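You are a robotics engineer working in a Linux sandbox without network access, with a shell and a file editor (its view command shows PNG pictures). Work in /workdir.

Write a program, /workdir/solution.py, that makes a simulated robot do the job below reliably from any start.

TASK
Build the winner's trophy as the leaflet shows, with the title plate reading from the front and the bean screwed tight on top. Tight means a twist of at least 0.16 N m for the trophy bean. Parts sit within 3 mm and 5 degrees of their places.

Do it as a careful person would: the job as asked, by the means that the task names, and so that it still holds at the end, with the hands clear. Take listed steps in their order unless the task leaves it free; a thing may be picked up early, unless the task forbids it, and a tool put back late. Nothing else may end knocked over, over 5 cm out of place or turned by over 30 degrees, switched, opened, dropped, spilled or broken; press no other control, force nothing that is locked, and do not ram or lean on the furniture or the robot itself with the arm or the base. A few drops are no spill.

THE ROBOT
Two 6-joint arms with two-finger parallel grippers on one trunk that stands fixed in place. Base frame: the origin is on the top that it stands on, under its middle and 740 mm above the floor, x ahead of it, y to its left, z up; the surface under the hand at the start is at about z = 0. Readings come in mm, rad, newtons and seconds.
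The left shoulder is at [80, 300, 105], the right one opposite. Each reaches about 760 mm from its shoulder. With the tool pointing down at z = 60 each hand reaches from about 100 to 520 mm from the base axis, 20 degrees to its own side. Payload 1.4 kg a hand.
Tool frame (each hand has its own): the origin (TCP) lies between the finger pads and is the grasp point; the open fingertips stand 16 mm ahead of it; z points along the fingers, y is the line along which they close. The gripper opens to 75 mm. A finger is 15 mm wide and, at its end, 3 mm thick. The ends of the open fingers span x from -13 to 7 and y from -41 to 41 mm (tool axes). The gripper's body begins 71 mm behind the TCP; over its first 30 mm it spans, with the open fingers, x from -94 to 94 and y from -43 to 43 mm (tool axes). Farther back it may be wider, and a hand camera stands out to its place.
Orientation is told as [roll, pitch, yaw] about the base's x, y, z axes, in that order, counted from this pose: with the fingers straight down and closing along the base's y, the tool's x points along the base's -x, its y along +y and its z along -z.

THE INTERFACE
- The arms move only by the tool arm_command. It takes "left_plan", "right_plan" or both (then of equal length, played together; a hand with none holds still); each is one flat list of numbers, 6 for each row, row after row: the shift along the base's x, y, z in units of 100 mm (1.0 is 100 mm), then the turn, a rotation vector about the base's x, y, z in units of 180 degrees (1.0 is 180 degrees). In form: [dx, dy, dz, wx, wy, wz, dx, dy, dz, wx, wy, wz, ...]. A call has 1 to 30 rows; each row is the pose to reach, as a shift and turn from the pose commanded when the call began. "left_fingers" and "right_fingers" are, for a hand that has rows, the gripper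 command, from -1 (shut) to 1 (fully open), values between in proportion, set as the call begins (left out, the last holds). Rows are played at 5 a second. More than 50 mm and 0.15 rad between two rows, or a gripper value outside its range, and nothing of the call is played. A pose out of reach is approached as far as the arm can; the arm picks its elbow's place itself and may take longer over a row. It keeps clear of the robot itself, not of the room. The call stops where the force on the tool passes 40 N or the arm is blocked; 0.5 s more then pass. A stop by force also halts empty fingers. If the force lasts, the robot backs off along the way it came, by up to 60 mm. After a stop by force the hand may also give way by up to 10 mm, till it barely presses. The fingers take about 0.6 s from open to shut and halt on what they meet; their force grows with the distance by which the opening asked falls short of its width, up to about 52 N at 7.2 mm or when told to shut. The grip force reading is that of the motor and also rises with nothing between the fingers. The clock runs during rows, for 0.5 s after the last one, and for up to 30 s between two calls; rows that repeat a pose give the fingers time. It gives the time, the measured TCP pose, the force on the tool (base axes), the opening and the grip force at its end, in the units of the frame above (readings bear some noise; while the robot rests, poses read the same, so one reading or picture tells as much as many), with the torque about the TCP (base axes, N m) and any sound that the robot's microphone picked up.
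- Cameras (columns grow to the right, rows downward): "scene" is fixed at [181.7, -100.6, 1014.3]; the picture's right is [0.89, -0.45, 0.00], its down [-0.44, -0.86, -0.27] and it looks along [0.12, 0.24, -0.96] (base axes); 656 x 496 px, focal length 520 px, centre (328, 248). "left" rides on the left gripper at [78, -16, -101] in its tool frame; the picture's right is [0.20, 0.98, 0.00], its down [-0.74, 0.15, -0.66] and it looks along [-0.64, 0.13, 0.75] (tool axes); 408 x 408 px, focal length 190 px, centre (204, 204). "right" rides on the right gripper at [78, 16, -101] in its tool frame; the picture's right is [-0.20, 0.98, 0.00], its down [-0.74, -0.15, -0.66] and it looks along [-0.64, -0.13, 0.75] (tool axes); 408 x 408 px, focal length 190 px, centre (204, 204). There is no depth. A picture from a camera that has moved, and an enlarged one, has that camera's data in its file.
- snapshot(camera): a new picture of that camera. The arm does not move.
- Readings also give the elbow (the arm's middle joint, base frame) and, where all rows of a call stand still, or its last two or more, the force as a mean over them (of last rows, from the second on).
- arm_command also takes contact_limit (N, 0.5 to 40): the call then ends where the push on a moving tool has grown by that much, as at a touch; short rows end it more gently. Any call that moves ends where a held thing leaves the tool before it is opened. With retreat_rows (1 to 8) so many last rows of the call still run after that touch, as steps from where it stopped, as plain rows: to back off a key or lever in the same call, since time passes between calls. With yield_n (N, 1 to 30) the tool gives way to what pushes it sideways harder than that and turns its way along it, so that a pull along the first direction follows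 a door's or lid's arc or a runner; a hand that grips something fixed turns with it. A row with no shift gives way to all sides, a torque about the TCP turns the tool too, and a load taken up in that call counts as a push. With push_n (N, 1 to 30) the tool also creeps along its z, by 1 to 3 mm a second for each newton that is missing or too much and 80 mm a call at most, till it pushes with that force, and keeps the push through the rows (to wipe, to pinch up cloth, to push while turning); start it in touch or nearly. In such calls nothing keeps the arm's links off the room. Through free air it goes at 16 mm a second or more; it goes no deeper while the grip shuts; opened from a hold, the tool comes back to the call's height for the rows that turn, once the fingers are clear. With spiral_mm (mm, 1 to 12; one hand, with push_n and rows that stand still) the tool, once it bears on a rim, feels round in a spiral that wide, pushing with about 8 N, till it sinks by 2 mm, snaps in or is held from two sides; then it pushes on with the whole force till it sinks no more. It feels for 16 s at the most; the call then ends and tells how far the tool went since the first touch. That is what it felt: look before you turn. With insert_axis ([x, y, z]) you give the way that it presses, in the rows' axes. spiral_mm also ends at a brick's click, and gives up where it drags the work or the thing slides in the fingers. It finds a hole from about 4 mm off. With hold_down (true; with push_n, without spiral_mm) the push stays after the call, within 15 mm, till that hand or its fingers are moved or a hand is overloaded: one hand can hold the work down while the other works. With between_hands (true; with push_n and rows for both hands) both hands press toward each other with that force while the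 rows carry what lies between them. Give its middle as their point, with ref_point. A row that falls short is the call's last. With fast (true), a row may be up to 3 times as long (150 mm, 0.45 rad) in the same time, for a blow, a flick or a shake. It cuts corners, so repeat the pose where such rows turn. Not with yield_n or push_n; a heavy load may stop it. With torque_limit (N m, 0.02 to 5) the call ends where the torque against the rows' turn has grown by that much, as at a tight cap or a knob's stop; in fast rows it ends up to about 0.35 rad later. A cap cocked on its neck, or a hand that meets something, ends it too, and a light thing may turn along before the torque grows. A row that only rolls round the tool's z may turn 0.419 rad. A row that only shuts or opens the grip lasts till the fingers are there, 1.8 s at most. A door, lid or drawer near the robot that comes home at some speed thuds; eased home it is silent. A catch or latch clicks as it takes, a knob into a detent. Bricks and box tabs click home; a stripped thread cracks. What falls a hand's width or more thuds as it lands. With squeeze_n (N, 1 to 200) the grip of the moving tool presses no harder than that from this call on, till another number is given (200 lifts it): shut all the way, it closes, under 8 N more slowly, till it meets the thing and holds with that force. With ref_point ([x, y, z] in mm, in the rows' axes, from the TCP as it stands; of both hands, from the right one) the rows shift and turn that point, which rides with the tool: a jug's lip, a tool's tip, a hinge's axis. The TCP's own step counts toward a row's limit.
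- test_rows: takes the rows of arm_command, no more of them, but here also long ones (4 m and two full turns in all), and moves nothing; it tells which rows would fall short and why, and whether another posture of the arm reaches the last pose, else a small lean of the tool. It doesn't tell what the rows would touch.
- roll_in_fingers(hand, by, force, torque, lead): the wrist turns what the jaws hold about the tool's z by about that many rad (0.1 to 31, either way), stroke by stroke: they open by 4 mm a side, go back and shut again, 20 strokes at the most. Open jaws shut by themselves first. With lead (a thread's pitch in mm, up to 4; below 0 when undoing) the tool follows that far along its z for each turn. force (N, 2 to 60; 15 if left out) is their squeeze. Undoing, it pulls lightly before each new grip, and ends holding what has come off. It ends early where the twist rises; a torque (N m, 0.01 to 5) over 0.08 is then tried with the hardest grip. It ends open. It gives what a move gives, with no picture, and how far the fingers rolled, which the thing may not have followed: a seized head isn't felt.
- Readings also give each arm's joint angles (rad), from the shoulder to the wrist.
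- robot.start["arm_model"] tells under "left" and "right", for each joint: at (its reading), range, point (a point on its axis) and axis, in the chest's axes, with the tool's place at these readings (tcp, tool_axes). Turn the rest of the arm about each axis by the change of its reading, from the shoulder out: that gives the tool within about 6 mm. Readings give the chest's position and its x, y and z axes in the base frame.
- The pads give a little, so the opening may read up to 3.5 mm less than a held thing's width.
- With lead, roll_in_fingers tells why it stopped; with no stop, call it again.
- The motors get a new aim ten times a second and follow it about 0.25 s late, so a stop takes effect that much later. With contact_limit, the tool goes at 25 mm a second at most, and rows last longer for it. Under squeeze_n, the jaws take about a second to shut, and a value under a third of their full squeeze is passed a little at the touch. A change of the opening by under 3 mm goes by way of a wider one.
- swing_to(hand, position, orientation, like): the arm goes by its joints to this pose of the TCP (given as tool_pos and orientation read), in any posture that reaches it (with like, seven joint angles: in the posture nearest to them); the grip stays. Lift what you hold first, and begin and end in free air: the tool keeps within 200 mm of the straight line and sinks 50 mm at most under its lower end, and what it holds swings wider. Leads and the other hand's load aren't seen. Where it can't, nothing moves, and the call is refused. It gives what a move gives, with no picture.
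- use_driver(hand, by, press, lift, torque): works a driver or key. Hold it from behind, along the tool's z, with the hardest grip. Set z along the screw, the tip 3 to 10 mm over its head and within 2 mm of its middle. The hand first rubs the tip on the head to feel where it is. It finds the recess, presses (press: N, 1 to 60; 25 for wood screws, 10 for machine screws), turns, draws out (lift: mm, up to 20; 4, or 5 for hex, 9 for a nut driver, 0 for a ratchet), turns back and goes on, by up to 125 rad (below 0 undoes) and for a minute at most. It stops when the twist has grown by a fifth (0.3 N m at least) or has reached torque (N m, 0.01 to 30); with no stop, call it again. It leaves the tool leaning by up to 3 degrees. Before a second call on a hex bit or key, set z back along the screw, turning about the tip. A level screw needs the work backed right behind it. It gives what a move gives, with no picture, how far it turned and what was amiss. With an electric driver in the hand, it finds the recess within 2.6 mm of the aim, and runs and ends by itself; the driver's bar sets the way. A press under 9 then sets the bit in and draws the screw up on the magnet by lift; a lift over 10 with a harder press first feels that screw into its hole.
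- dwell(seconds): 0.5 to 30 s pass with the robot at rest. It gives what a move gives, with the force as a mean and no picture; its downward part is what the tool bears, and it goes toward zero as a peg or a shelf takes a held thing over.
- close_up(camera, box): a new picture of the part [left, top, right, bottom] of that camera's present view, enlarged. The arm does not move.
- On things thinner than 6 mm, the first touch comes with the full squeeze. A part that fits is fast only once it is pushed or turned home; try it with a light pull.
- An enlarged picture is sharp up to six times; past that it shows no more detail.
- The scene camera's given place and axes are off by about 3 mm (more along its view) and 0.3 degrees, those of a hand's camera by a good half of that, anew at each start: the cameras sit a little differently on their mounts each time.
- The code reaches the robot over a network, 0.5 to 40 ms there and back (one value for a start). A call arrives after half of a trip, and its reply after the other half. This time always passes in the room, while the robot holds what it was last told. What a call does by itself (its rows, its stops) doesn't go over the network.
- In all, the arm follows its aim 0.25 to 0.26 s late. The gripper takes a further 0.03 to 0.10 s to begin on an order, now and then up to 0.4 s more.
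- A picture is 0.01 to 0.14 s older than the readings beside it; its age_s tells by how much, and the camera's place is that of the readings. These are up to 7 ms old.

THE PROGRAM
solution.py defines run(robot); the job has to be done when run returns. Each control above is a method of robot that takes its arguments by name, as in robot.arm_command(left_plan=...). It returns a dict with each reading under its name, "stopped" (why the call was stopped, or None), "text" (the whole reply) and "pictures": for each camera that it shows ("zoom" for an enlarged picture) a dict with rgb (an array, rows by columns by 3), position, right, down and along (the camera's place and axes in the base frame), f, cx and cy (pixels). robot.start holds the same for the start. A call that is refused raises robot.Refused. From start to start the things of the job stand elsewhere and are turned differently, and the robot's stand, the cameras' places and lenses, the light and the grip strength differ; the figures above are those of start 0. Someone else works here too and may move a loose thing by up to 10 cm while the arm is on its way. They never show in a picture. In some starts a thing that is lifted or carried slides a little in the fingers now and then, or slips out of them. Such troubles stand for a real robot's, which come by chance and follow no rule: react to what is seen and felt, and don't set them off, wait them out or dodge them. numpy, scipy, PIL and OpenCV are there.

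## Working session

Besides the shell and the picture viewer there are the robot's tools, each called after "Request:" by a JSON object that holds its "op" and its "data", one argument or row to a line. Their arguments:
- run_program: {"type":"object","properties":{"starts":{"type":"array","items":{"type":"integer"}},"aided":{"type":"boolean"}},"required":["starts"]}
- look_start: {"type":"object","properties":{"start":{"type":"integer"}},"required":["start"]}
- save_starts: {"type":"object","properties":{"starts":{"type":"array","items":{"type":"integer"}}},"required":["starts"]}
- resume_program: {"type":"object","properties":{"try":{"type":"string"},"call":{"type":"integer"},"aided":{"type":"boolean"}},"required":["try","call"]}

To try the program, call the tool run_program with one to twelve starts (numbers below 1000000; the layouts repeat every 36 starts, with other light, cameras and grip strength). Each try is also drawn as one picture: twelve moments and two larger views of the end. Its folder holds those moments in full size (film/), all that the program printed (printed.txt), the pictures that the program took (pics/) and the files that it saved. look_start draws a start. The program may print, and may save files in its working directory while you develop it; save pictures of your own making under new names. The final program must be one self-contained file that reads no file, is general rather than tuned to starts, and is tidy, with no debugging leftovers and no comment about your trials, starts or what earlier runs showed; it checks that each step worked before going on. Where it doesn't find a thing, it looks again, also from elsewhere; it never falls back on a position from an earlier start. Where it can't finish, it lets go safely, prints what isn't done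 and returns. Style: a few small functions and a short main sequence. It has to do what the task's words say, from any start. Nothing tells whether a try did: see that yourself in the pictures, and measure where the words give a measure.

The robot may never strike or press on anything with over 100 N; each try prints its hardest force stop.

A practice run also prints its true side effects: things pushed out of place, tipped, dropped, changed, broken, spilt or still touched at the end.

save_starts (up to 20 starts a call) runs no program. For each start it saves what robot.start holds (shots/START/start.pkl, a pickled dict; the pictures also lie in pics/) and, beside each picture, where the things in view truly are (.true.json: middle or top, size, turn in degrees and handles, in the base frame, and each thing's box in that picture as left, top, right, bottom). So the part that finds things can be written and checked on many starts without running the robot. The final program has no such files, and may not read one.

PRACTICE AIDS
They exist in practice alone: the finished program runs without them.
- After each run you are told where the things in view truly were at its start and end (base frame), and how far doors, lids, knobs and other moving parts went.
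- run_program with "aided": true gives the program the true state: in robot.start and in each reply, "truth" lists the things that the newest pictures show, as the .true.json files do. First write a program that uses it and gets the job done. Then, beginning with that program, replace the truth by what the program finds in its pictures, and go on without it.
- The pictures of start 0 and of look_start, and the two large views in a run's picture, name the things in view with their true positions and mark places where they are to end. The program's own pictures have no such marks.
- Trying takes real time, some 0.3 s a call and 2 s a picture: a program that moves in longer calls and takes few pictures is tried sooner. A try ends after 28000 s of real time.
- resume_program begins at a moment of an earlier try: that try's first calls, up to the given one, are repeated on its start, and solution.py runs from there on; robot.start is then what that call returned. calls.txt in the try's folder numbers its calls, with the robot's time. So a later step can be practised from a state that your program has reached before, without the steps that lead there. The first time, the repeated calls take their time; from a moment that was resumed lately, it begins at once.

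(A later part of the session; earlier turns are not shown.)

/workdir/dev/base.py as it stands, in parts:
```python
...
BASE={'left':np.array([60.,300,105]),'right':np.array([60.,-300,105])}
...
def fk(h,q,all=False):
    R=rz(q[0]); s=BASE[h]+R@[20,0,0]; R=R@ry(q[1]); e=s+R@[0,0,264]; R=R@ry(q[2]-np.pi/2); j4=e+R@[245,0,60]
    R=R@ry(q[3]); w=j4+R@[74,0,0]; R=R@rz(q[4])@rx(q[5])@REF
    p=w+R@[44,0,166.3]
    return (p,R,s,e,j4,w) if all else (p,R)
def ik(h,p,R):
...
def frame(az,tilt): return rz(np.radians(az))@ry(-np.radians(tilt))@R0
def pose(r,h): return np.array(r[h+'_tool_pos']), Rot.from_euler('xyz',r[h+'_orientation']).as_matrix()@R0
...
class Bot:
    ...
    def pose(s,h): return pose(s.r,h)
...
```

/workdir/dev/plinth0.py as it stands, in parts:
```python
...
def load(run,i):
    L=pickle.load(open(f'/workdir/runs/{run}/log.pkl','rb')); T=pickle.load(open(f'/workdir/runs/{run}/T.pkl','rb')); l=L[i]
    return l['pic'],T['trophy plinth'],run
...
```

View /workdir/tmp/a.png

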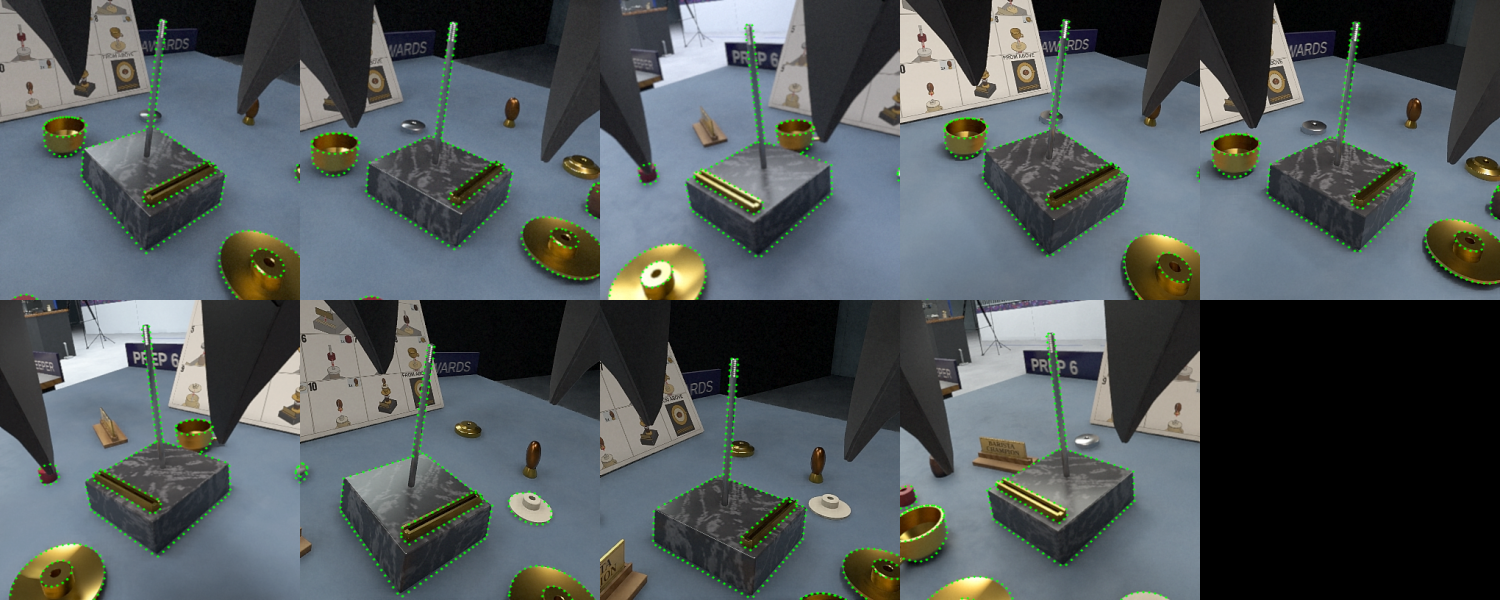

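```bash
cd /workdir/dev; cat > cal1.py <<'EOF'
from base import *
out=pickle.load(open('cal0.pkl','rb'))
for (run,h),D in out.items():
    if run=='006_start43' and h=='right': continue
    print(run,h)
    rows=[]
    for p,R,pt,Rt,C,Ct in D:
        q=ik(h,p,R); qt=ik(h,pt,Rt); rows.append((np.degrees(q),np.degrees(qt-q),np.degrees(Rot.from_matrix(Rt@R.T).as_rotvec())))
    for q,d,w in sorted(rows,key=lambda r:r[0][5]): print('  ',np.round(q).astype(int),d,w)
EOF
python3 cal1.py
```

```text
006_start7 left
   [-67 -37 111  68  10 -12] [ 0.73  0.27 -0.29  2.68 -0.69 -0.37] [2.07 1.74 0.62]
   [-60 -37 120  62   2  -4] [ 1.04  0.41 -0.41  2.67 -0.72 -0.2 ] [1.92 1.97 0.8 ]
   [-53 -31 103  81  -3   6] [ 1.5  -0.24 -0.27  2.76 -1.01  0.29] [1.29 1.98 0.8 ]
   [-43 -39 121  65 -12  16] [ 1.4   0.32 -0.53  2.71 -0.79 -0.01] [1.21 2.31 1.  ]
   [-41 -46 121  70 -11  18] [ 1.8   0.27 -0.65  2.86 -1.11  0.57] [1.04 2.2  0.72]
   [-36 -45 115  77 -16  22] [ 1.42 -0.27 -0.45  2.64 -0.82  0.1 ] [0.58 1.91 0.9 ]
   [-36 -32 125  59 -18  31] [ 1.91  0.63 -0.86  3.01 -1.02  0.64] [0.96 2.47 0.91]
   [-28 -42 113  81 -19  33] [ 0.98  0.02 -0.31  2.33 -0.66 -0.35] [0.36 2.25 0.96]
   [-27 -28 108  75 -24  41] [ 2.03 -0.13 -0.06  2.66 -1.35  0.85] [0.13 2.3  0.76]
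   [-19 -35 124  66 -33  49] [ 2.22  0.8  -0.86  3.12 -1.17  1.01] [0.06 2.6  0.98]
   [-17 -29 120  70 -33  56] [ 1.77  0.82 -0.79  2.87 -1.04  0.79] [-0.08  2.58  0.82]
   [-14 -21 119  68 -36  68] [ 1.91  0.98 -0.87  2.9  -1.14  1.09] [-0.35  2.51  0.81]
006_start7 right
   [ 16 -13 112  71  35 -73] [-1.9  -1.57  1.23 -0.05  2.25 -0.2 ] [ 2.24  0.08 -1.36]
   [  5 -28 117  79  37 -73] [-2.13 -1.79  1.02  0.51  2.52 -0.77] [ 2.39 -0.59 -1.03]
   [ 15 -20 104  81  35 -65] [-1.22 -1.73  1.06 -0.22  1.87  0.29] [ 1.99 -0.22 -0.96]
   [  8 -35 125  72  35 -64] [-2.29 -0.64  0.04  1.09  2.57 -1.53] [ 2.14 -0.14 -0.37]
   [ 23 -27 113  73  31 -49] [-0.75 -1.82  1.18 -0.35  1.54  0.63] [ 1.76  0.03 -0.67]
   [ 32 -23  98  80  21 -37] [-1.49 -2.26  1.99 -0.35  2.36 -0.57] [ 2.08  0.27 -0.02]
   [ 37 -26 104  76  16 -30] [-0.85 -1.88  1.44 -0.19  1.68  0.13] [ 1.61  0.45 -0.22]
   [ 37 -31 118  65  17 -29] [-0.04 -1.72  1.35 -0.41  0.99  0.87] [ 1.33  0.35 -0.29]
   [ 56 -23  99  79   0   0] [ 1.49 -1.68  1.83 -0.57  0.16  1.82] [ 0.83  0.53 -0.1 ]
   [ 58 -40 117  64  -1   1] [ 1.91 -1.82  1.08  0.56 -0.46  1.79] [0.59 0.54 0.24]
   [ 58 -35 115  70   0   1] [ 1.2  -1.46  1.74 -0.65  0.23  1.47] [0.8  0.61 0.03]
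   [ 65 -27  98  79  -7  10] [ 2.58 -0.99  0.29  1.26 -0.57  2.56] [0.08 0.81 0.1 ]
006_start43 left
   [-66 -37 111  68   9 -11] [ 2.85  0.13  0.68  1.27 -1.88  1.37] [1.73 1.62 0.65]
   [-61 -37 120  62   3  -5] [ 2.54  0.75  0.12  1.53 -1.52  1.11] [1.81 1.77 0.76]
   [-53 -31 104  80  -3   6] [ 2.58  0.23  0.2   1.84 -1.37  1.08] [1.25 1.96 1.02]
   [-43 -39 121  65 -13  17] [ 1.98  1.13 -0.13  1.51 -1.04  0.51] [1.14 2.2  1.02]
   [-40 -46 122  70 -12  18] [ 2.38  0.98 -0.    1.47 -1.44  1.06] [0.91 2.12 0.73]
   [-37 -45 114  78 -15  21] [ 2.13  0.14  0.36  1.31 -1.18  0.55] [0.41 1.76 1.04]
   [-36 -32 125  58 -19  30] [ 1.7   1.62 -0.68  1.64 -0.86  0.34] [0.9  2.39 1.02]
   [-28 -41 113  81 -20  33] [ 1.09  0.8   0.19  1.02 -0.71 -0.29] [0.29 2.22 1.  ]
   [-28 -29 108  74 -24  40] [ 0.98  1.23 -0.38  1.41 -0.74 -0.13] [0.44 2.38 0.78]
   [-18 -35 124  66 -33  50] [ 1.16  1.58 -0.47  1.16 -0.78 -0.25] [-0.03  2.53  1.04]
   [-17 -29 119  71 -33  56] [ 0.77  1.59 -0.73  1.3  -0.76 -0.4 ] [-0.11  2.51  0.84]
   [-14 -22 119  68 -36  67] [ 0.94  1.6  -0.78  1.33 -0.95 -0.27] [-0.39  2.48  0.92]
006_start24 left
   [-68 -37 110  68  10 -13] [-6.21  0.47 -1.93 -0.14  2.37 -3.7 ] [-2.35 -0.33 -1.91]
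   [-61 -37 120  62   3  -5] [-5.17 -1.11 -0.56 -1.06  1.72 -2.98] [-2.78 -0.9  -1.76]
   [-52 -31 104  80  -3   6] [-6.27 -1.78  0.29 -2.17  1.89 -4.55] [-3.18 -1.48 -1.38]
   [-44 -39 121  65 -12  16] [-4.91 -2.84  0.76 -2.32  1.69 -3.1 ] [-3.02 -2.35 -1.45]
   [-40 -45 121  70 -12  18] [-6.55 -3.42  0.53 -2.37  2.6  -4.4 ] [-3.41 -2.92 -1.53]
   [-37 -45 115  77 -15  22] [-7.49 -3.74  0.5  -2.91  3.25 -5.46] [-3.54 -3.35 -1.29]
   [-36 -32 125  59 -18  31] [-2.49 -3.23  1.16 -2.27 -0.06 -1.18] [-2.9  -2.8  -1.55]
   [-29 -42 113  80 -19  32] [-4.91 -4.02  0.64 -2.67  1.17 -3.61] [-3.21 -3.81 -1.37]
   [-27 -28 107  75 -24  41] [-2.64 -3.12  0.75 -2.41  0.12 -1.48] [-2.47 -3.4  -1.39]
   [-19 -36 124  66 -33  50] [-1.49 -3.61  0.65 -1.76 -0.47 -0.67] [-2.08 -3.88 -1.21]
   [-17 -28 119  70 -34  57] [-1.39 -3.53  1.03 -2.11 -0.71 -0.44] [-2.08 -3.91 -1.31]
   [-14 -22 120  68 -36  68] [ 0.12 -4.25  2.57 -2.66 -1.84  0.81] [-2.67 -4.31 -1.03]
006_start24 right
   [ 16 -13 112  71  36 -73] [-1.85 -2.12  1.91 -0.88  1.73 -0.25] [ 1.93 -0.77 -1.33]
   [  6 -28 117  78  36 -71] [-2.05 -2.29  1.05  0.39  1.59 -0.85] [ 1.52 -1.24 -1.05]
   [ 15 -19 103  82  36 -65] [-2.13 -3.    2.09 -0.5   1.68 -0.16] [ 1.91 -1.07 -1.59]
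   [  8 -35 126  72  35 -65] [-0.9  -2.34  0.86 -0.06  1.07  0.43] [ 1.28 -1.14 -0.9 ]
   [ 24 -27 112  72  30 -49] [-0.69 -2.35  1.53 -1.    1.12  0.77] [ 1.75 -0.8  -0.86]
   [ 31 -22  98  80  21 -38] [ 0.69 -3.26  1.91 -1.23  0.11  2.11] [ 1.76 -1.04 -1.04]
   [ 37 -26 104  75  16 -30] [ 1.   -2.51  1.26 -0.97 -0.15  2.3 ] [ 1.67 -0.73 -1.03]
   [ 36 -31 118  65  17 -29] [ 0.68 -2.3   1.39 -1.08  0.16  1.76] [ 1.66 -0.6  -0.71]
   [ 57 -23  99  80   0   0] [ 3.22 -1.47  0.85 -0.75 -1.28  3.76] [ 1.43 -0.42 -0.74]
   [ 57 -39 117  64   0   1] [ 2.86 -2.34  1.36 -0.69 -1.47  2.9 ] [ 1.83 -0.3  -0.31]
   [ 58 -35 115  70   0   1] [ 4.   -1.74  0.87 -0.57 -2.16  4.49] [ 1.52 -0.38 -0.96]
   [ 65 -27  98  78  -7  11] [ 4.21 -0.82  0.45 -0.17 -2.28  4.41] [ 1.19 -0.19 -0.71]
```

```bash
cd /workdir/dev; cat > cal2.py <<'EOF'
from base import *
from scipy.optimize import least_squares
out=pickle.load(open('cal0.pkl','rb'))
def mdl(h,p,R,x,use):
    q=ik(h,p,R); g=lambda n:x[use[n]] if n in use else np.zeros(6 if n in('q','qr') else 3)
    p1,R1,s,e,j4,w=fk(h,q+g('q')*.02,True)
    if 'sag' in use:
        hor=lambda a,b:(a-b)@[np.cos(q[0]),np.sin(q[0]),0]
        cm=w+R1[:,2]*70
        t4=.9*hor(cm,j4); t3=1.4*hor((cm+j4)/2,e)+.7*hor(j4,e)/2; t2=t3+2.1*hor(e,s)+.7*hor(e,s)
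        p1,R1=fk(h,q+g('q')*.02+np.r_[0,g('sag')*[t2/800,t3/500,t4/100],0,0]*.02)
    if 'qr' in use: R1=fk(h,q+g('q')*.02+g('qr')*.02)[1]
    Rb=Rot.from_rotvec(g('br')*.01).as_matrix()
    p1=Rb@(p1+R1@g('tt')*3-BASE[h])+BASE[h]+g('bt')*3
    return p1,Rb@R1@Rot.from_rotvec(g('tr')*.01).as_matrix()
for names in (['q'],['qr','bt','tt'],['q','bt','tt'],['q','bt','tt','br'],['q','bt','tt','tr'],['q','bt','tt','br','tr'],['q','bt','tt','br','tr','sag'],['q','bt','tt','br','tr','qr']):
    use={};n=0
    for k in names: m=6 if k in('q','qr') else 3; use[k]=slice(n,n+m); n+=m
    print(names)
    for (run,h),D in out.items():
        def res(x):
            r=[]
            for p,R,pt,Rt,C,Ct in D:
                a,B=mdl(h,p,R,x,use); r.append(np.r_[(a-pt),np.degrees(Rot.from_matrix(B@Rt.T).as_rotvec())*5])
            return np.r_[np.ravel(r),x*.2]
        s=least_squares(res,np.zeros(n)); r=s.fun[:-n].reshape(-1,6)
        print('  ',run,h,r[:,:3].std(0),r[:,3:].std(0)/5, np.round(s.x,1) if len(names)>4 and 'qr' not in names else '')
EOF
python3 cal2.py
```

```text
['q']
   006_start7 left [1.23 0.78 0.57] [0.14 0.18 0.14] 
   006_start7 right [2.59 1.73 1.64] [0.43 0.21 0.27] 
   006_start43 left [0.76 2.2  0.84] [0.17 0.18 0.15] 
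   006_start43 right [2.59 2.03 0.58] [0.17 0.15 0.18] 
   006_start24 left [2.11 3.74 1.78] [0.84 0.41 0.19] 
   006_start24 right [2.61 3.63 1.1 ] [0.56 0.16 0.25] 
['qr', 'bt', 'tt']
   006_start7 left [1.31 1.09 1.33] [0.14 0.17 0.13] 
   006_start7 right [1.5  1.33 2.7 ] [0.22 0.31 0.21] 
   006_start43 left [1.16 1.17 1.56] [0.15 0.16 0.14] 
   006_start43 right [1.31 0.89 1.88] [0.14 0.17 0.18] 
   006_start24 left [1.24 0.93 2.27] [0.42 0.3  0.16] 
   006_start24 right [1.38 1.09 1.38] [0.22 0.3  0.2 ] 
['q', 'bt', 'tt']
   006_start7 left [0.53 0.64 0.53] [0.14 0.17 0.13] 
   006_start7 right [1.33 0.92 1.64] [0.21 0.32 0.21] 
   006_start43 left [0.41 0.63 0.65] [0.15 0.16 0.14] 
   006_start43 right [1.1  0.66 0.81] [0.14 0.17 0.18] 
   006_start24 left [0.56 0.67 1.02] [0.42 0.3  0.16] 
   006_start24 right [1.03 0.93 0.8 ] [0.21 0.31 0.2 ] 
['q', 'bt', 'tt', 'br']
   006_start7 left [0.42 0.65 0.43] [0.14 0.16 0.14] 
   006_start7 right [0.93 1.08 1.24] [0.2  0.13 0.23] 
   006_start43 left [0.28 0.61 0.45] [0.14 0.16 0.14] 
   006_start43 right [0.73 0.66 0.62] [0.11 0.12 0.17] 
   006_start24 left [0.53 0.61 1.15] [0.42 0.25 0.16] 
   006_start24 right [0.88 0.89 0.73] [0.21 0.13 0.21] 
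['q', 'bt', 'tt', 'tr']
   006_start7 left [0.5  0.66 0.52] [0.14 0.17 0.14] 
   006_start7 right [1.23 1.   1.65] [0.2  0.13 0.21] 
   006_start43 left [0.41 0.64 0.62] [0.15 0.16 0.14] 
   006_start43 right [0.7  0.63 0.75] [0.11 0.11 0.17] 
   006_start24 left [0.66 0.71 1.01] [0.42 0.26 0.16] 
   006_start24 right [1.04 0.9  0.83] [0.16 0.1  0.21] 
['q', 'bt', 'tt', 'br', 'tr']
   006_start7 left [0.46 0.65 0.38] [0.14 0.15 0.14] [ 0.7  0.5 -1.4  2.8 -1.  -0.3  1.6  0.4  0.4  1.8 -0.7  0.5  1.2 -0.1  0.4 -0.1 -0.6 -0. ]
   006_start7 right [0.99 1.11 1.25] [0.19 0.12 0.22] [-0.6  0.6 -0.7  0.5  2.2  0.2 -0.8 -1.4 -2.2 -0.1 -0.1 -0.6 -0.5 -2.  -0.3  0.6 -0.5  0.1]
   006_start43 left [0.33 0.56 0.35] [0.15 0.14 0.14] [ 0.6 -0.  -0.7  2.5 -1.  -0.4  1.9 -0.4  0.6  1.2  1.   1.1  1.8 -0.3  0.3  0.  -1.  -0.4]
   006_start43 right [0.58 0.62 0.6 ] [0.1  0.1  0.17] [-0.1  0.7 -0.5  0.4  2.1  0.6  2.6 -2.  -1.4  0.9  1.6 -1.2  0.2 -1.4 -0.   1.5  0.4  0. ]
   006_start24 left [0.71 0.58 1.13] [0.43 0.21 0.17] [ 0.1  0.  -1.6 -2.1 -2.2  0.6 -3.4  3.1  0.1  0.  -1.8  1.1  2.2  0.9  0.  -1.5 -0.8  0.6]
   006_start24 right [0.98 0.96 0.63] [0.17 0.1  0.2 ] [-0.4  0.1 -1.3  0.4  1.2  0.7  1.1  0.1 -2.7  1.4  2.7 -1.9 -0.8 -0.5 -0.2  1.  -1.2 -0. ]
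['q', 'bt', 'tt', 'br', 'tr', 'sag']
   006_start7 left [0.4  0.63 0.51] [0.1  0.1  0.15] [ 0.8  0.8 -3.4  3.3 -1.1 -0.2  1.9  0.  -0.9  1.7 -0.8  0.4 -0.2 -1.2  0.5  0.   0.7  0.   0.2  2.  -0.3]
   006_start7 right [0.92 1.13 1.18] [0.2  0.12 0.2 ] [-0.7  0.8 -3.2  1.6  2.4  0.1 -0.9 -1.4 -3.9 -0.2 -0.4 -1.  -0.7 -2.1 -0.4  0.8 -0.3  0.1 -0.4  1.9 -0.9]
   006_start43 left [0.29 0.59 0.42] [0.1  0.09 0.15] [ 0.7  0.2 -1.8  2.6 -1.1 -0.4  2.4 -0.9 -0.3  1.   0.8  0.9  0.2 -1.6  0.4  0.2  0.4 -0.3  0.7  1.4 -0.2]
   006_start43 right [0.56 0.64 0.54] [0.11 0.07 0.16] [-0.2  0.9 -2.4  1.2  2.3  0.5  2.3 -1.9 -2.6  0.8  1.2 -1.6  0.1 -1.4 -0.   1.6  0.5  0.  -0.3  1.4 -0.7]
   006_start24 left [0.77 0.61 0.86] [0.27 0.15 0.17] [-0.  -0.4  0.2 -4.4 -2.1  0.4 -1.2  2.2  1.3  0.1 -3.2  1.5 -1.9 -2.7  0.7 -0.3  2.7  0.7  4.1  0.8  1.4]
   006_start24 right [0.86 0.99 0.54] [0.18 0.09 0.19] [-0.5  0.3 -3.4  1.3  1.4  0.6  1.1  0.2 -4.3  1.3  2.4 -2.4 -0.9 -0.7 -0.2  1.2 -0.8 -0.  -0.2  1.6 -0.8]
['q', 'bt', 'tt', 'br', 'tr', 'qr']
   006_start7 left [0.42 0.64 0.43] [0.15 0.15 0.15] 
   006_start7 right [0.98 0.95 1.2 ] [0.19 0.11 0.21] 
   006_start43 left [0.33 0.53 0.37] [0.15 0.14 0.14] 
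   006_start43 right [0.52 0.63 0.63] [0.1  0.11 0.17] 
   006_start24 left [0.55 0.61 1.02] [0.41 0.17 0.18] 
   006_start24 right [0.93 0.98 0.67] [0.17 0.1  0.19] 
```

```bash
cd /workdir; cat > dev/e3.py <<'EOF'
def run(robot):
    r=robot.start; rng=np.random.default_rng(3); H=('left','right'); cmd={h:pose(r,h) for h in H}; log=[]
    qc={h:ik(h,*cmd[h]) for h in H}
    def go(q1,hold=0,tag=''):
        n=max(1,int(max(np.abs(q1[h]-qc[h]).max() for h in H)/0.06)+1); kw={}
        for h in H:
            P=[fk(h,qc[h]+(q1[h]-qc[h])*(i+1)/n) for i in range(n)]; P+=P[-1:]*hold; p0,Ra=cmd[h]
            kw[h+'_plan']=np.concatenate([np.r_[(p-p0)/100,Rot.from_matrix(R@Ra.T).as_rotvec()/np.pi] for p,R in P]).tolist()
            cmd[h]=P[-1]; qc[h]=q1[h].copy()
        r=robot.arm_command(**kw)
        if r['stopped']: print(r['stopped'])
        log.append((tag,dict(cmd),{k:v for k,v in r.items() if k!='pictures'}))
    log.append(('start',dict(cmd),{k:v for k,v in r.items() if k!='pictures'}))
    for k,(p,az,tilt) in enumerate((([330,300,260],0,40),([280,130,280],-45,35),([250,300,120],-40,30),([400,350,140],20,20))):
        q0={h:ik(h,np.array(p)*[1,s,1],frame(az*s,tilt)) for h,s in zip(H,(1,-1))}
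        if k==2: go({h:ik(h,np.array([250,300*s,280.]),frame(-40*s,35)) for h,s in zip(H,(1,-1))})
        go(q0,tag='big'); go(q0,tag='rest'); go(q0,tag='rest')
        for sgn in (1,-1,1):
            for i in range(9): go({h:qc[h]+sgn*np.array([.004,.004,-.004,.008,.008,.008]) for h in H},tag='ramp')
        for i in range(14): go({h:q0[h]+rng.normal(size=6)*[.02,.02,.02,.03,.03,.03] for h in H},tag='rand')
        go(q0,tag='big')
    pickle.dump(log,open('log.pkl','wb'))
EOF
cat dev/base.py dev/e3.py > solution.py
```

```text
(no output)
```

Request:
{"op": "run_program", "data": {
  "starts": [7,43,24]
}}

```text
start 7: the program ran to its end; ended at 157 s after 181 calls; force stops 0; side effects: none; picture: runs/009_start7/film.png
truly, at the start (base frame, mm): title plate middle [377.0, 216.0, 26.0], turned -114.0 degrees; trophy foot middle [176.0, -218.0, 9.0], turned 23.0 degrees; trophy column middle [127.0, -123.0, 17.0], turned 46.0 degrees; trophy collar middle [438.0, -124.0, 6.0], turned -103.0 degrees; trophy stem middle [227.0, 171.0, 10.0], turned -156.0 degrees; trophy saucer middle [142.0, -15.0, 10.0], turned -56.0 degrees; trophy cup middle [430.0, 41.0, 19.0], turned -57.0 degrees; trophy lid middle [157.0, -496.0, 9.0], turned -1.0 degrees; trophy bean middle [333.0, -289.0, 29.0], turned 165.0 degrees; plate rest middle [377.0, 216.0, 9.0], turned -114.0 degrees; trophy plinth middle [290.0, 0.0, 105.0], turned -90.0 degrees; leaflet middle [635.0, 0.0, 133.0], turned -90.0 degrees
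truly, at the end (base frame, mm): title plate middle [377.0, 216.0, 26.0], turned -114.0 degrees; trophy foot middle [176.0, -218.0, 9.0], turned 23.0 degrees; trophy column middle [127.0, -123.0, 17.0], turned 46.0 degrees; trophy collar middle [438.0, -124.0, 6.0], turned -103.0 degrees; trophy stem middle [227.0, 171.0, 10.0], turned -156.0 degrees; trophy saucer middle [142.0, -15.0, 10.0], turned -56.0 degrees; trophy cup middle [430.0, 41.0, 19.0], turned -57.0 degrees; trophy lid middle [157.0, -496.0, 9.0], turned -1.0 degrees; trophy bean middle [333.0, -289.0, 29.0], turned 165.0 degrees; plate rest middle [377.0, 216.0, 9.0], turned -114.0 degrees; trophy plinth middle [290.0, 0.0, 105.0], turned -90.0 degrees; leaflet middle [635.0, 0.0, 133.0], turned -90.0 degrees

start 43: the program ran to its end; ended at 152 s after 181 calls; force stops 0; side effects: none; picture: runs/009_start43/film.png
truly, at the start (base frame, mm): title plate middle [377.0, 216.0, 26.0], turned -114.0 degrees; trophy foot middle [176.0, -218.0, 9.0], turned 23.0 degrees; trophy column middle [127.0, -123.0, 17.0], turned 46.0 degrees; trophy collar middle [438.0, -124.0, 6.0], turned -103.0 degrees; trophy stem middle [227.0, 171.0, 10.0], turned -156.0 degrees; trophy saucer middle [142.0, -15.0, 10.0], turned -56.0 degrees; trophy cup middle [430.0, 41.0, 19.0], turned -57.0 degrees; trophy lid middle [157.0, -496.0, 9.0], turned -1.0 degrees; trophy bean middle [333.0, -289.0, 29.0], turned 165.0 degrees; plate rest middle [377.0, 216.0, 9.0], turned -114.0 degrees; trophy plinth middle [290.0, 0.0, 105.0], turned -90.0 degrees; leaflet middle [635.0, 0.0, 133.0], turned -90.0 degrees
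truly, at the end (base frame, mm): title plate middle [377.0, 216.0, 26.0], turned -114.0 degrees; trophy foot middle [176.0, -218.0, 9.0], turned 23.0 degrees; trophy column middle [127.0, -123.0, 17.0], turned 46.0 degrees; trophy collar middle [438.0, -124.0, 6.0], turned -103.0 degrees; trophy stem middle [227.0, 171.0, 10.0], turned -156.0 degrees; trophy saucer middle [142.0, -15.0, 10.0], turned -56.0 degrees; trophy cup middle [430.0, 41.0, 19.0], turned -57.0 degrees; trophy lid middle [157.0, -496.0, 9.0], turned -1.0 degrees; trophy bean middle [333.0, -289.0, 29.0], turned 165.0 degrees; plate rest middle [377.0, 216.0, 9.0], turned -114.0 degrees; trophy plinth middle [290.0, 0.0, 105.0], turned -90.0 degrees; leaflet middle [635.0, 0.0, 133.0], turned -90.0 degrees

start 24: the program ran to its end; ended at 153 s after 181 calls; force stops 0; side effects: none; picture: runs/009_start24/film.png
truly, at the start (base frame, mm): title plate middle [322.0, 157.0, 26.0], turned -74.0 degrees; trophy foot middle [439.0, -240.0, 9.0], turned -92.0 degrees; trophy column middle [243.0, 222.0, 17.0], turned -10.0 degrees; trophy collar middle [448.0, 88.0, 6.0], turned -136.0 degrees; trophy stem middle [171.0, 192.0, 10.0], turned -86.0 degrees; trophy saucer middle [127.0, -39.0, 10.0], turned 168.0 degrees; trophy cup middle [137.0, 74.0, 19.0], turned -153.0 degrees; trophy lid middle [224.0, -148.0, 9.0], turned 3.0 degrees; trophy bean middle [274.0, -223.0, 29.0], turned 114.0 degrees; plate rest middle [322.0, 157.0, 9.0], turned -74.0 degrees; trophy plinth middle [290.0, 0.0, 105.0], turned -90.0 degrees; leaflet middle [637.0, -62.0, 133.0], turned -84.0 degrees
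truly, at the end (base frame, mm): title plate middle [322.0, 157.0, 26.0], turned -74.0 degrees; trophy foot middle [439.0, -240.0, 9.0], turned -92.0 degrees; trophy column middle [243.0, 222.0, 17.0], turned -10.0 degrees; trophy collar middle [448.0, 88.0, 6.0], turned -136.0 degrees; trophy stem middle [171.0, 192.0, 10.0], turned -86.0 degrees; trophy saucer middle [127.0, -39.0, 10.0], turned 168.0 degrees; trophy cup middle [137.0, 74.0, 19.0], turned -153.0 degrees; trophy lid middle [224.0, -148.0, 9.0], turned 3.0 degrees; trophy bean middle [274.0, -223.0, 29.0], turned 114.0 degrees; plate rest middle [322.0, 157.0, 9.0], turned -74.0 degrees; leaflet middle [637.0, -62.0, 133.0], turned -84.0 degrees; trophy plinth middle [290.0, 0.0, 105.0], turned -90.0 degrees
```

```bash
cd /workdir/dev; cat > fr0.py <<'EOF'
from base import *
np.set_printoptions(precision=1,linewidth=200)
L=pickle.load(open('../runs/009_start7/log.pkl','rb'))
for tag,cmd,r in L[:48]:
    print(tag,r['time'],*[(ik(h,*pose(r,h))-ik(h,*cmd[h]))*1000 for h in('left','right')],r['left_contact_force'])
EOF
python3 fr0.py
```

```text
start 0.0 [0. 0. 0. 0. 0. 0.] [0. 0. 0. 0. 0. 0.] [-1.5, -0.5, -0.8]
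big 3.4 [ -1.4  11.2 -12.8  14.6  -4.8  -2.6] [  4.5  12.9 -14.6  13.8   1.    7.3] [3.3, -1.7, 4.8]
rest 4.1 [-2.6  8.4 -8.3 12.  -2.1 -3.5] [  4.   12.7 -14.   13.4   1.3   6.9] [1.8, -0.6, 2.3]
rest 4.8 [-2.6  8.4 -8.3 12.  -2.1 -3.5] [  4.   12.7 -14.   13.4   1.3   6.9] [1.5, -1.5, 3.2]
ramp 5.6 [-1.3  3.  -2.6  3.7 -5.7 -5.9] [ 1.5  8.4 -6.3  4.  -4.6  0.1] [-0.5, -1.7, -2.2]
ramp 6.4 [ -0.5  -1.9   2.4  -4.5 -11.3  -7.1] [-2.7  2.8 -0.9 -3.9 -7.  -5. ] [0.4, -1.8, 1.3]
ramp 7.2 [-1.  -3.5  5.7 -7.5 -7.5 -6.1] [-3.1 -0.7  2.4 -9.  -8.7 -4.6] [0.2, 0.2, -0.4]
ramp 7.9 [ -3.7  -5.9  10.  -11.   -5.7  -5.9] [ -4.2  -3.7   5.7 -11.6  -9.2  -8. ] [-1.9, 0.5, -2.7]
ramp 8.6 [ -6.8  -4.1   8.7  -3.7  -3.9 -12.9] [ -4.2  -4.9   9.3  -8.6 -10.4  -8.6] [-1.6, -0.3, -3.5]
ramp 9.5 [ -4.1  -7.9  13.7 -12.1  -7.2  -6. ] [-4.  -2.1  6.5 -5.8 -5.1 -5.8] [-1.6, -1.2, -3.3]
ramp 10.2 [-2.7 -2.2  7.8 -3.6 -7.9 -7.5] [-5.8 -5.7 10.6 -7.1 -8.3 -6.1] [-1.9, -0.5, -4.1]
ramp 11.0 [ -1.   -8.7  15.5 -14.5  -9.6  -1.2] [ -4.8  -3.9  10.9  -8.8  -8.6 -11.3] [-1.6, -0.3, -1.6]
ramp 11.7 [ -4.6  -8.9  15.5 -11.1  -6.1  -8.3] [ -4.8  -7.3  15.5 -12.4  -9.9  -8.5] [-1.2, -0.4, -1.9]
ramp 12.4 [-3.5 -3.6 11.3 -4.   1.6 -2.6] [-2.5 -3.9 10.1 -2.6 -3.3  1.4] [-2.2, 0.2, -2.9]
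ramp 13.2 [1.3 0.5 6.5 3.2 5.8 3.5] [0.9 1.3 5.4 4.5 2.4 5.6] [1.2, -0.5, 0.3]
ramp 13.9 [4.8 4.2 3.2 8.8 7.1 5.3] [0.5 3.3 2.9 4.6 8.  8.9] [-0.1, 1.4, -0.5]
ramp 14.8 [ 5.2  8.  -0.6  8.6  8.   8.4] [-1.   6.  -0.2 10.4 14.9  1.8] [-1.3, -0.8, -2.6]
ramp 15.5 [ 2.9 10.  -4.2 10.1 12.7  5.4] [ 4.3  8.5 -6.1 10.6  5.5  8. ] [-0.5, 1.0, -0.7]
ramp 16.3 [ 3.9  7.5 -4.9 10.   7.3  9.1] [ 6.5  9.7 -7.7 10.8  7.   5.6] [1.6, 1.1, 1.6]
ramp 17.1 [ 1.6  9.6 -9.2 13.9 13.2  4.1] [  4.4  10.9 -10.7  13.2  10.8   7.1] [1.9, 0.9, 2.0]
ramp 17.8 [  2.3  13.6 -13.1  15.3   8.4   7.8] [  2.6  12.3 -12.6  15.   10.8   9.7] [1.2, 0.5, -0.3]
ramp 18.6 [  3.3  13.1 -13.5  14.4  12.    4.9] [ 3.2  7.1 -9.1 11.   8.8  6.3] [1.9, 0.8, 2.5]
ramp 19.3 [ 6.   8.  -8.3  6.4  0.4  1.3] [-0.8  4.8 -6.7  4.9  3.5 -2.5] [3.3, 0.1, 3.7]
ramp 20.0 [-1.2  5.1 -5.  -0.1  0.5 -6.8] [-1.4  0.4 -2.2 -4.2 -3.6 -5.5] [0.4, -0.4, -0.7]
ramp 20.8 [ -4.4  -0.5   1.4  -8.1  -2.5 -11.1] [ -1.9  -5.2   3.8 -12.9  -9.6  -3.9] [0.2, 0.0, -1.2]
ramp 21.5 [-3.9 -0.5  4.2 -5.4 -8.5 -6. ] [ -5.5  -7.4   6.8 -11.1  -2.2 -10.6] [-2.2, -0.4, -3.7]
ramp 22.3 [ -2.6  -6.4  10.4 -14.5  -5.3  -6.6] [ -2.1  -9.5  10.8 -12.6 -10.   -7.1] [-0.8, 0.7, -1.0]
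ramp 23.0 [-3.5 -4.4 10.5 -7.3 -6.2 -6.9] [-2.1 -6.1 12.4 -9.4 -8.5 -6.7] [-1.2, -0.6, -3.7]
ramp 23.7 [-1.9 -3.2 10.3 -7.3 -8.7 -5.3] [-4.4 -5.7 11.9 -7.3 -7.9 -6.6] [-2.1, -1.1, -4.3]
ramp 24.5 [  0.5  -3.    8.5  -6.5 -12.7  -7. ] [ -3.7  -8.5  12.4  -7.6 -10.4 -10.5] [-0.5, 1.2, -0.8]
ramp 25.2 [-1.6 -6.1 12.2 -8.7 -9.7 -5.8] [ -5.   -6.5  12.6 -10.7  -7.   -7. ] [-3.0, -0.6, -5.7]
rand 26.2 [  0.9   5.3 -10.1  11.8   2.4   7.7] [ 7.8  7.2 -6.5 -8.3  9.  10.9] [2.1, -1.7, 3.5]
rand 26.9 [-0.3 -9.3 18.3  5.3 -2.2  5.8] [-5.4  4.2 -6.7  6.9  0.3  7.8] [-1.9, 1.0, -3.8]
rand 27.6 [ 1.2 -8.7 -3.8  1.1  2.9 -3. ] [  3.    4.9  -8.3   7.2  12.3 -11.3] [0.8, 0.2, 3.4]
rand 28.4 [ 1.9 -8.  19.2  4.5 -3.5 -0.7] [  0.4   6.6   7.1   5.2 -15.3  -2.2] [-2.3, 0.9, -3.7]
rand 29.3 [-4.5 -5.1  2.1 -3.7 -6.8  4.8] [-6.5  1.6  3.8  5.   7.8  1.2] [-1.4, -1.8, -2.2]
rand 30.3 [ 1.6 10.1 10.8 -7.8 12.6  3.2] [ -7.4  -8.2  16.6 -13.2   9.7   7.8] [-1.5, 0.3, -3.7]
rand 31.2 [-5.8  7.7 -9.2 11.1 -6.8 -7.5] [  1.    9.6 -12.2  -8.    1.1  -8.2] [1.5, -0.5, 1.5]
rand 32.2 [-2.8 -0.8  9.9  4.6 -1.9  6.2] [-0.4 -0.4  4.9  1.2 11.6  5.6] [-1.3, 1.4, -4.7]
rand 33.2 [  2.7  -3.2 -14.9  -4.7  11.1  -8.3] [-4.  -6.2 11.9  9.1 -9.4 -9.2] [0.3, -0.3, 1.6]
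rand 34.0 [-0.  -4.6 -8.9 -9.4 11.7  6.4] [ -1.9  -0.3  13.7 -10.2  -6.5   3.7] [0.8, -0.6, 1.3]
rand 35.2 [  6.5  12.8   6.4  14.2 -11.5  -0.5] [-6.4  5.6 -7.7  1.3 -8.6 -0.7] [2.7, 0.6, 0.5]
rand 36.2 [-3.1  7.8 -9.7  8.5  4.8  4.9] [-5.2  7.6 11.4  7.2 -8.5 -7.7] [1.5, -1.2, 2.4]
rand 37.2 [  3.1  12.3   4.6  10.6 -11.6  -2.6] [ -4.5  -7.1  -2.5   1.4  17.4 -10.6] [0.8, 0.1, -1.0]
rand 38.1 [ 1.9 -2.8 -2.2  9.2 -5.7  3.4] [ -0.2  -5.8  -5.5 -10.9  11.9  -9.9] [-0.7, 0.4, -1.0]
big 39.0 [-3.3 -1.8 -7.5 -0.5  6.5 -4. ] [ -2.8   8.2   7.4   9.5 -10.4   1.7] [-0.9, -0.9, -1.9]
big 41.8 [ 7.7 -5.4 11.3 -7.7  4.5 -9.7] [-4.5 -3.6  6.8 -6.2 -6.9  3.4] [-1.8, 1.7, -5.3]
rest 42.5 [ 7.7 -5.4 11.3 -7.7  4.5 -9.7] [-4.4 -3.6  6.3 -5.6 -6.   3.5] [-1.8, 1.8, -3.4]
```

```bash
cd /workdir/dev; cat > fr1.py <<'EOF'
from base import *
np.set_printoptions(precision=1,linewidth=200)
for s in (7,43,24):
  L=pickle.load(open(f'../runs/009_start{s}/log.pkl','rb'))
  for h in ('left','right'):
    qm=np.array([ik(h,*pose(r,h)) for _,_,r in L]); qc=np.array([ik(h,*c[h]) for _,c,_ in L]); e=(qm-qc)*1000; dq=np.diff(qm,axis=0,prepend=qm[:1])*1000
    tags=[t for t,_,_ in L]; idx=[i for i,t in enumerate(tags) if t=='ramp']; idx=np.array(idx).reshape(4,3,9)
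    sg=np.array([1,1,-1,1,1,1])
    d=[(e[idx[k,1,6:]].mean(0)-e[idx[k][[0,2]][:,6:].ravel()].mean(0))*sg/2 for k in range(4)]
    mid=[(e[idx[k,1,6:]].mean(0)+e[idx[k][[0,2]][:,6:].ravel()].mean(0))/2 for k in range(4)]
    sd=np.mean([e[idx[k,j,5:]].std(0,ddof=1) for k in range(4) for j in range(3)],0)
    print(s,h,'dead',*d,'sd',sd); print('      mid',*mid)
    if s==7 and h=='left':
        for i in idx[1].ravel(): print(dq[i],e[i],np.array(L[i][2][h+'_tool_pos'])-L[i][1][h][0])
EOF
python3 fr1.py
```

```text
7 left dead [ 2.1  8.7 11.8 11.6 10.2  5.7] [2.6 6.8 8.8 8.7 8.5 6. ] [ 1.8  8.9 12.1  4.1 15.2  9.7] [ 4.1 12.8 10.   6.2 11.3 10.3] sd [1.9 2.3 2.7 2.8 3.  3.1]
      mid [ 0.3  3.4 -0.1  3.   1.  -0.1] [-1.6  2.7 -1.2  2.4  0.1 -0.7] [-222.    76.5  -27.5  -79.    84.7 -182.1] [-94.9  90.  -98.4  51.5   6.7 -68.8]
[ 1.1  2.9  1.6  0.4  0.7 10.3] [  4.4  -6.   16.1 -14.9  -2.5  -7.7] [ 1.  -0.1 -2. ]
[ 2.   3.4 -6.6 14.6  5.   9.3] [ 2.4 -6.6 13.5 -8.3 -5.6 -6.4] [-0.7 -0.2 -1.6]
[ 0.9  3.6 -1.4  5.1  5.4  4.8] [ -0.7  -7.   16.1 -11.3  -8.2  -9.6] [-1.3 -1.5 -2. ]
[  0.4   7.4 -11.   13.4   7.8   9.7] [-4.3 -3.7  9.1 -5.9 -8.4 -7.9] [-1.8 -2.3 -1.3]
[ 7.1  2.7 -1.6  6.6  5.6 14.4] [ -1.2  -5.   11.5  -7.3 -10.8  -1.5] [-1.4 -1.7 -1.5]
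[ 2.3  5.5 -6.9  8.5 12.3 -0.6] [ -2.9  -3.5   8.6  -6.8  -6.5 -10. ] [-1.2 -1.9 -1.1]
[ 1.   4.1 -5.5 10.6  7.4 11.3] [-5.8 -3.4  7.1 -4.2 -7.1 -6.7] [-2.  -2.3 -0.9]
[ 4.7  3.6 -5.   6.9  9.7 10. ] [-5.1 -3.8  6.1 -5.2 -5.4 -4.7] [-1.4 -2.1 -0.4]
[ 5.5  2.1 -0.1  6.1  1.3 10. ] [ -3.6  -5.7  10.   -7.2 -12.1  -2.7] [-1.9 -2.5 -1. ]
[-4.   0.5 -1.  -0.5  2.9 -7. ] [-3.7 -1.1  5.   0.3 -1.2 -1.8] [-1.3 -0.7 -1.2]
[-1.  -0.   0.3  0.1 -2.5  0.9] [-0.7  2.9  1.3  8.5  4.3  7.1] [-0.8  1.6 -1.8]
[-5.  -1.   0.3 -5.5 -1.6 -8.5] [-1.6  5.8 -2.4 11.  10.7  6.7] [-0.1  2.1 -1.7]
[  1.9  -0.2   0.3  -5.3 -14.1  -4.3] [ 4.3  9.6 -6.1 13.7  4.6 10.4] [ 0.7  2.4 -1.8]
[ -7.3   0.4  -1.6  -4.   -0.4 -14.5] [  1.   14.1 -11.7  17.7  12.2   3.9] [ 1.   2.3 -1.7]
[ -1.5  -9.2   5.4 -13.9 -14.8  -4.1] [  3.4   8.8 -10.3  11.8   5.4   7.8] [ 1.1  1.9 -0.2]
[ -9.6  -0.3   0.9  -2.5   2.2 -13.3] [ -2.1  12.5 -13.3  17.4  15.6   2.5] [ 0.8  2.  -0.8]
[ -0.8 -10.7  12.1 -18.3 -21.1  -5.8] [ 1.   5.8 -5.3  7.   2.5  4.7] [ 0.5  0.8 -0.6]
[-1.   0.7 -2.1 -6.2 -2.9 -4. ] [  4.1  10.5 -11.4   8.8   7.6   8.7] [ 2.4  1.7 -0.1]
[ 0.2 -3.1  5.3 -1.4  2.   0.2] [ 0.3  3.4 -2.1 -0.6  1.7  0.9] [ 1.  -0.2 -0.2]
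[ 2.8  0.1  0.   6.8  1.7 -0.3] [-0.9 -0.5  1.9 -1.9 -4.7 -7.4] [-0.7 -1.2 -0.2]
[2.4 0.6 0.2 0.6 3.  7.9] [-2.6 -3.9  6.1 -9.3 -9.7 -7.5] [-0.9 -2.6  0.1]
[-0.1  4.1 -2.5 12.4 13.5  7.2] [-6.6 -3.9  7.6 -4.8 -4.2 -8.2] [-1.9 -2.2 -0.9]
[ 5.1  3.4 -1.6  4.5  4.4  3.3] [ -5.6  -4.5   9.9  -8.3  -7.9 -13. ] [-1.8 -2.9 -1.1]
[10.9  1.9  0.4  5.7  1.7 17.7] [  1.3  -6.5  14.3 -10.6 -14.1  -3.3] [-1.2 -1.7 -1.7]
[-1.5  6.1 -9.2 10.2 17.3 -0.3] [ -4.2  -4.5   9.1  -8.3  -4.8 -11.6] [-1.2 -2.1 -0.9]
[ 5.1  7.3 -8.7 11.4  2.6 11.5] [ -3.   -1.2   4.4  -5.  -10.2  -8.1] [-1.2 -2.7 -0.6]
[ 4.  -0.8  0.7  4.9  7.5 10.2] [ -3.   -6.    9.2  -8.1 -10.8  -5.9] [-1.6 -2.4 -0.6]
7 right dead [ 4.1  8.2 11.6 11.   9.4  8. ] [4.1 6.4 7.3 8.7 9.5 7.6] [ 6.1  7.1 11.1 15.4  4.   7.7] [ 6.1 11.8  9.4 12.6  7.8 10.2] sd [1.8 2.4 2.4 2.5 2.9 2.7]
      mid [-0.7  1.9  0.8  2.   0.7 -0.3] [-0.3  1.3  2.9 -0.9  1.4  1.1] [212.4  77.5 -26.3 -93.6 -79.3 179.2] [ 89.8  94.  -98.6  37.8  -0.6  59.6]
43 left dead [1.5 5.8 8.7 9.4 8.5 5.2] [ 3.3  9.4 12.3 11.6 10.4  7.1] [ 4.9  8.2 11.2  2.4 14.1 10.4] [ 5.  11.5  9.7  6.2  9.8 12. ] sd [1.8 2.6 3.3 3.7 3.1 2.8]
      mid [ 0.3  0.9  0.4  1.3  1.2 -0.4] [-3.7 -0.5  2.1 -1.   3.8 -3.1] [-218.5   74.   -24.7  -80.9   83.1 -180.6] [-94.2  89.6 -98.3  51.    5.8 -67.8]
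43 right dead [ 6.   5.8  7.6 10.6  7.4  8.3] [ 5.2  9.  10.4 10.4  7.5  8.2] [ 3.7  8.8 10.4 14.8  7.3  2.2] [ 6.4 12.4  7.9 11.6  6.9  9. ] sd [1.7 2.5 3.1 3.5 3.  2.9]
      mid [ 2.3  0.3  2.2  2.4 -2.2  1.9] [-2.7  5.1 -2.8  3.7  2.4 -2. ] [211.3  82.8 -27.3 -97.7 -77.6 176.1] [  89.   101.3 -105.5   39.7   -1.    60.2]
24 left dead [ 1.4  9.2 10.3 11.3  9.7  4.5] [ 2.3  9.9 10.1 11.1 10.4  4.4] [ 1.7  8.3  9.6  3.  17.3  6.1] [ 2.7 12.2  6.3  3.6 13.5 10.4] sd [1.9 1.9 2.4 2.4 2.8 2.8]
      mid [ 0.3 -0.   2.8 -0.1 -2.2  0.3] [-1.3  2.3  0.5  1.7 -1.6 -0.8] [-221.    74.5  -22.2  -82.4   81.9 -183.9] [-96.8  86.  -87.8  43.1   6.4 -69.3]
24 right dead [ 2.8  6.2  8.6 10.1  8.9  5.5] [ 2.5  7.8 10.  12.1  8.8  4.4] [ 6.3  4.4 10.6 17.   3.8  5. ] [ 6.   9.8  6.1 13.   6.9  8.4] sd [1.8 2.1 2.1 2.8 2.6 2.6]
      mid [-1.3 -0.8  4.  -2.   0.6  0.4] [-1.2  0.4  4.2 -0.9 -0.6  0.6] [211.4  73.2 -24.5 -92.7 -79.3 176.1] [ 88.   90.6 -96.   38.3  -2.1  61.2]
```

```bash
cd /workdir/dev; cat > fr2.py <<'EOF'
from base import *
np.set_printoptions(precision=1,linewidth=200)
def qj(r,h):
    q=np.delete(r[h+'_joint angles'],2); q[4]-=np.pi/2
    return q*([-1,1,1,1,1,-1] if h=='left' else [1,1,1,1,-1,1])
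L=pickle.load(open('../runs/009_start7/log.pkl','rb'))
for h in ('left','right'):
    qm=np.array([ik(h,*pose(r,h)) for _,_,r in L]); q=np.array([qj(r,h) for _,_,r in L]); qc=np.array([ik(h,*c[h]) for _,c,_ in L])
    print(h,'ik-joints',(qm-q).mean(0)*1000,(qm-q).std(0)*1000)
    dp=np.array([fk(h,a)[0]-pose(r,h)[0] for a,(_,_,r) in zip(q,L)]); dw=np.array([Rot.from_matrix(fk(h,a)[1]@pose(r,h)[1].T).as_rotvec() for a,(_,_,r) in zip(q,L)])
    print(dp.mean(0),dp.std(0),dw.mean(0)*1000,dw.std(0)*1000)
    if h=='left':
        for i in list(range(4,31)): print((q[i]-q[i-1])*1000,(q[i]-qc[i])*1000)
        k=np.where(np.abs(q-qc).max(1)>.05)[0][0]; print(k,L[k][0],L[k][1]['left'][0],L[k][2]['text'][:200], [x for x in L[k][2] if not x.startswith(('left_','right_','chest'))])
        print(L[k][2]['text'][-400:])
EOF
python3 fr2.py
```

```text
left ik-joints [-0.   0.2 -0.3  0.1  0.1 -0.1] [0.9 0.9 1.  1.  1.  1. ]
[-0.  -0.  -0.1] [0.2 0.2 0.3] [-0.  -0.  -0.1] [0.8 1.2 1. ]
[4. 0. 2. 1. 7. 5.] [-2.   3.2 -1.8  4.2 -4.8 -6. ]
[5. 0. 0. 0. 2. 7.] [ -1.   -0.8   2.2  -3.8 -10.8  -7. ]
[ 3.  0.  0.  4. 11. 10.] [-2.  -4.8  6.2 -7.8 -7.8 -5. ]
[2. 2. 0. 5. 8. 7.] [ -4.   -6.8  10.2 -10.8  -7.8  -6. ]
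[ 2.  5. -4. 14. 11.  2.] [ -6.   -5.8  10.2  -4.8  -4.8 -12. ]
[ 7.  2.  0.  0.  5. 14.] [ -3.   -7.8  14.2 -12.8  -7.8  -6. ]
[ 3.  9. -8. 16.  9.  7.] [-4.  -2.8 10.2 -4.8 -6.8 -7. ]
[ 9.  0.  0.  0.  3. 16.] [  1.   -6.8  14.2 -12.8 -11.8   1. ]
[ 0.  3. -2. 10. 12.  0.] [ -3.   -7.8  16.2 -10.8  -7.8  -7. ]
[-3.  0.  0. -1.  0. -2.] [-2.  -3.8 12.2 -3.8  0.2 -1. ]
[ 0.  0.  0. -2. -3. -2.] [2.  0.2 8.2 2.2 5.2 5. ]
[-2.  0.  0. -2. -7. -7.] [4.  4.2 4.2 8.2 6.2 6. ]
[-4.  0. -2. -7. -7. -5.] [ 4.   8.2 -1.8  9.2  7.2  9. ]
[ -7.  -2.   0.  -5.  -2. -12.] [ 1.  10.2 -5.8 12.2 13.2  5. ]
[ -1.  -7.   4.  -9. -12.  -4.] [ 4.   7.2 -5.8 11.2  9.2  9. ]
[ -7.  -1.   0.  -5.  -4. -12.] [ 1.  10.2 -9.8 14.2 13.2  5. ]
[ -4.  -2.   1.  -7. -12.  -5.] [  1.   12.2 -12.8  15.2   9.2   8. ]
[ 0. -4.  4. -9. -7. -9.] [  5.   12.2 -12.8  14.2  10.2   7. ]
[ 4. -1.  2.  0.  0.  2.] [ 5.   7.2 -6.8  6.2  2.2  1. ]
[-2.  1.  0.  0.  6.  0.] [-1.   4.2 -2.8 -1.8  0.2 -7. ]
[2. 0. 0. 4. 3. 5.] [ -3.    0.2   1.2  -5.8  -4.8 -10. ]
[ 3.  4.  0.  8.  3. 12.] [-4.   0.2  5.2 -5.8 -9.8 -6. ]
[ 5. -2.  0.  0. 14.  7.] [ -3.   -5.8   9.2 -13.8  -3.8  -7. ]
[ 4.  5. -2. 14.  6.  9.] [-3.  -4.8 11.2 -7.8 -5.8 -6. ]
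[ 5.  6. -4.  7.  5.  9.] [-2.  -2.8 11.2 -8.8 -8.8 -5. ]
[ 5.  3. -7. 11.  5.  5.] [ -1.   -3.8   8.2  -5.8 -11.8  -8. ]
[ 2.  2. -1.  7. 11. 10.] [-3.  -5.8 11.2 -6.8 -8.8 -6. ]
91  [250. 300. 280.] time: 80.4
left_tool_pos: [271.8, 267.5, 278.6]
left_orientation: [0.016, -0.577, -0.735]
left_contact_force: [1.3, -2.0, 1.5]
left_moment: [0.05, -0.06, 0.09]
left_opening: 75.1
left_grip_force: 0.0
 ['stopped', 'text', 'time', 'left hand out of reach, approached as far as the arm can', 'right hand out of reach, approached as far as the arm can', "left joints allow a turn about the tool's z of", "right joints allow a turn about the tool's z of"]
: [-3.0, -299.0, 356.1]
right hand out of reach, approached as far as the arm can: row 12 (row 12: joint 4 at its end (1 is at the shoulder); short by 11.0 mm and 0.0 rad)
left joints allow a turn about the tool's z of: [1.396, -0.349]
right joints allow a turn about the tool's z of: [0.349, -1.396]
chest position: [-0.1, -0.0, 105.2]
chest axes: [[1.0, 0.0, 0.0], [0.0, 1.0, 0.0], [0.0, 0.0, 1.0]]
right ik-joints [-0.1  0.1 -0.3  0.1 -0.  -0.1] [0.9 0.9 1.1 1.  1.2 1.2]
[-0.  0. -0.] [0.2 0.2 0.2] [ 0.1  0.1 -0. ] [0.9 1.1 1. ]
```

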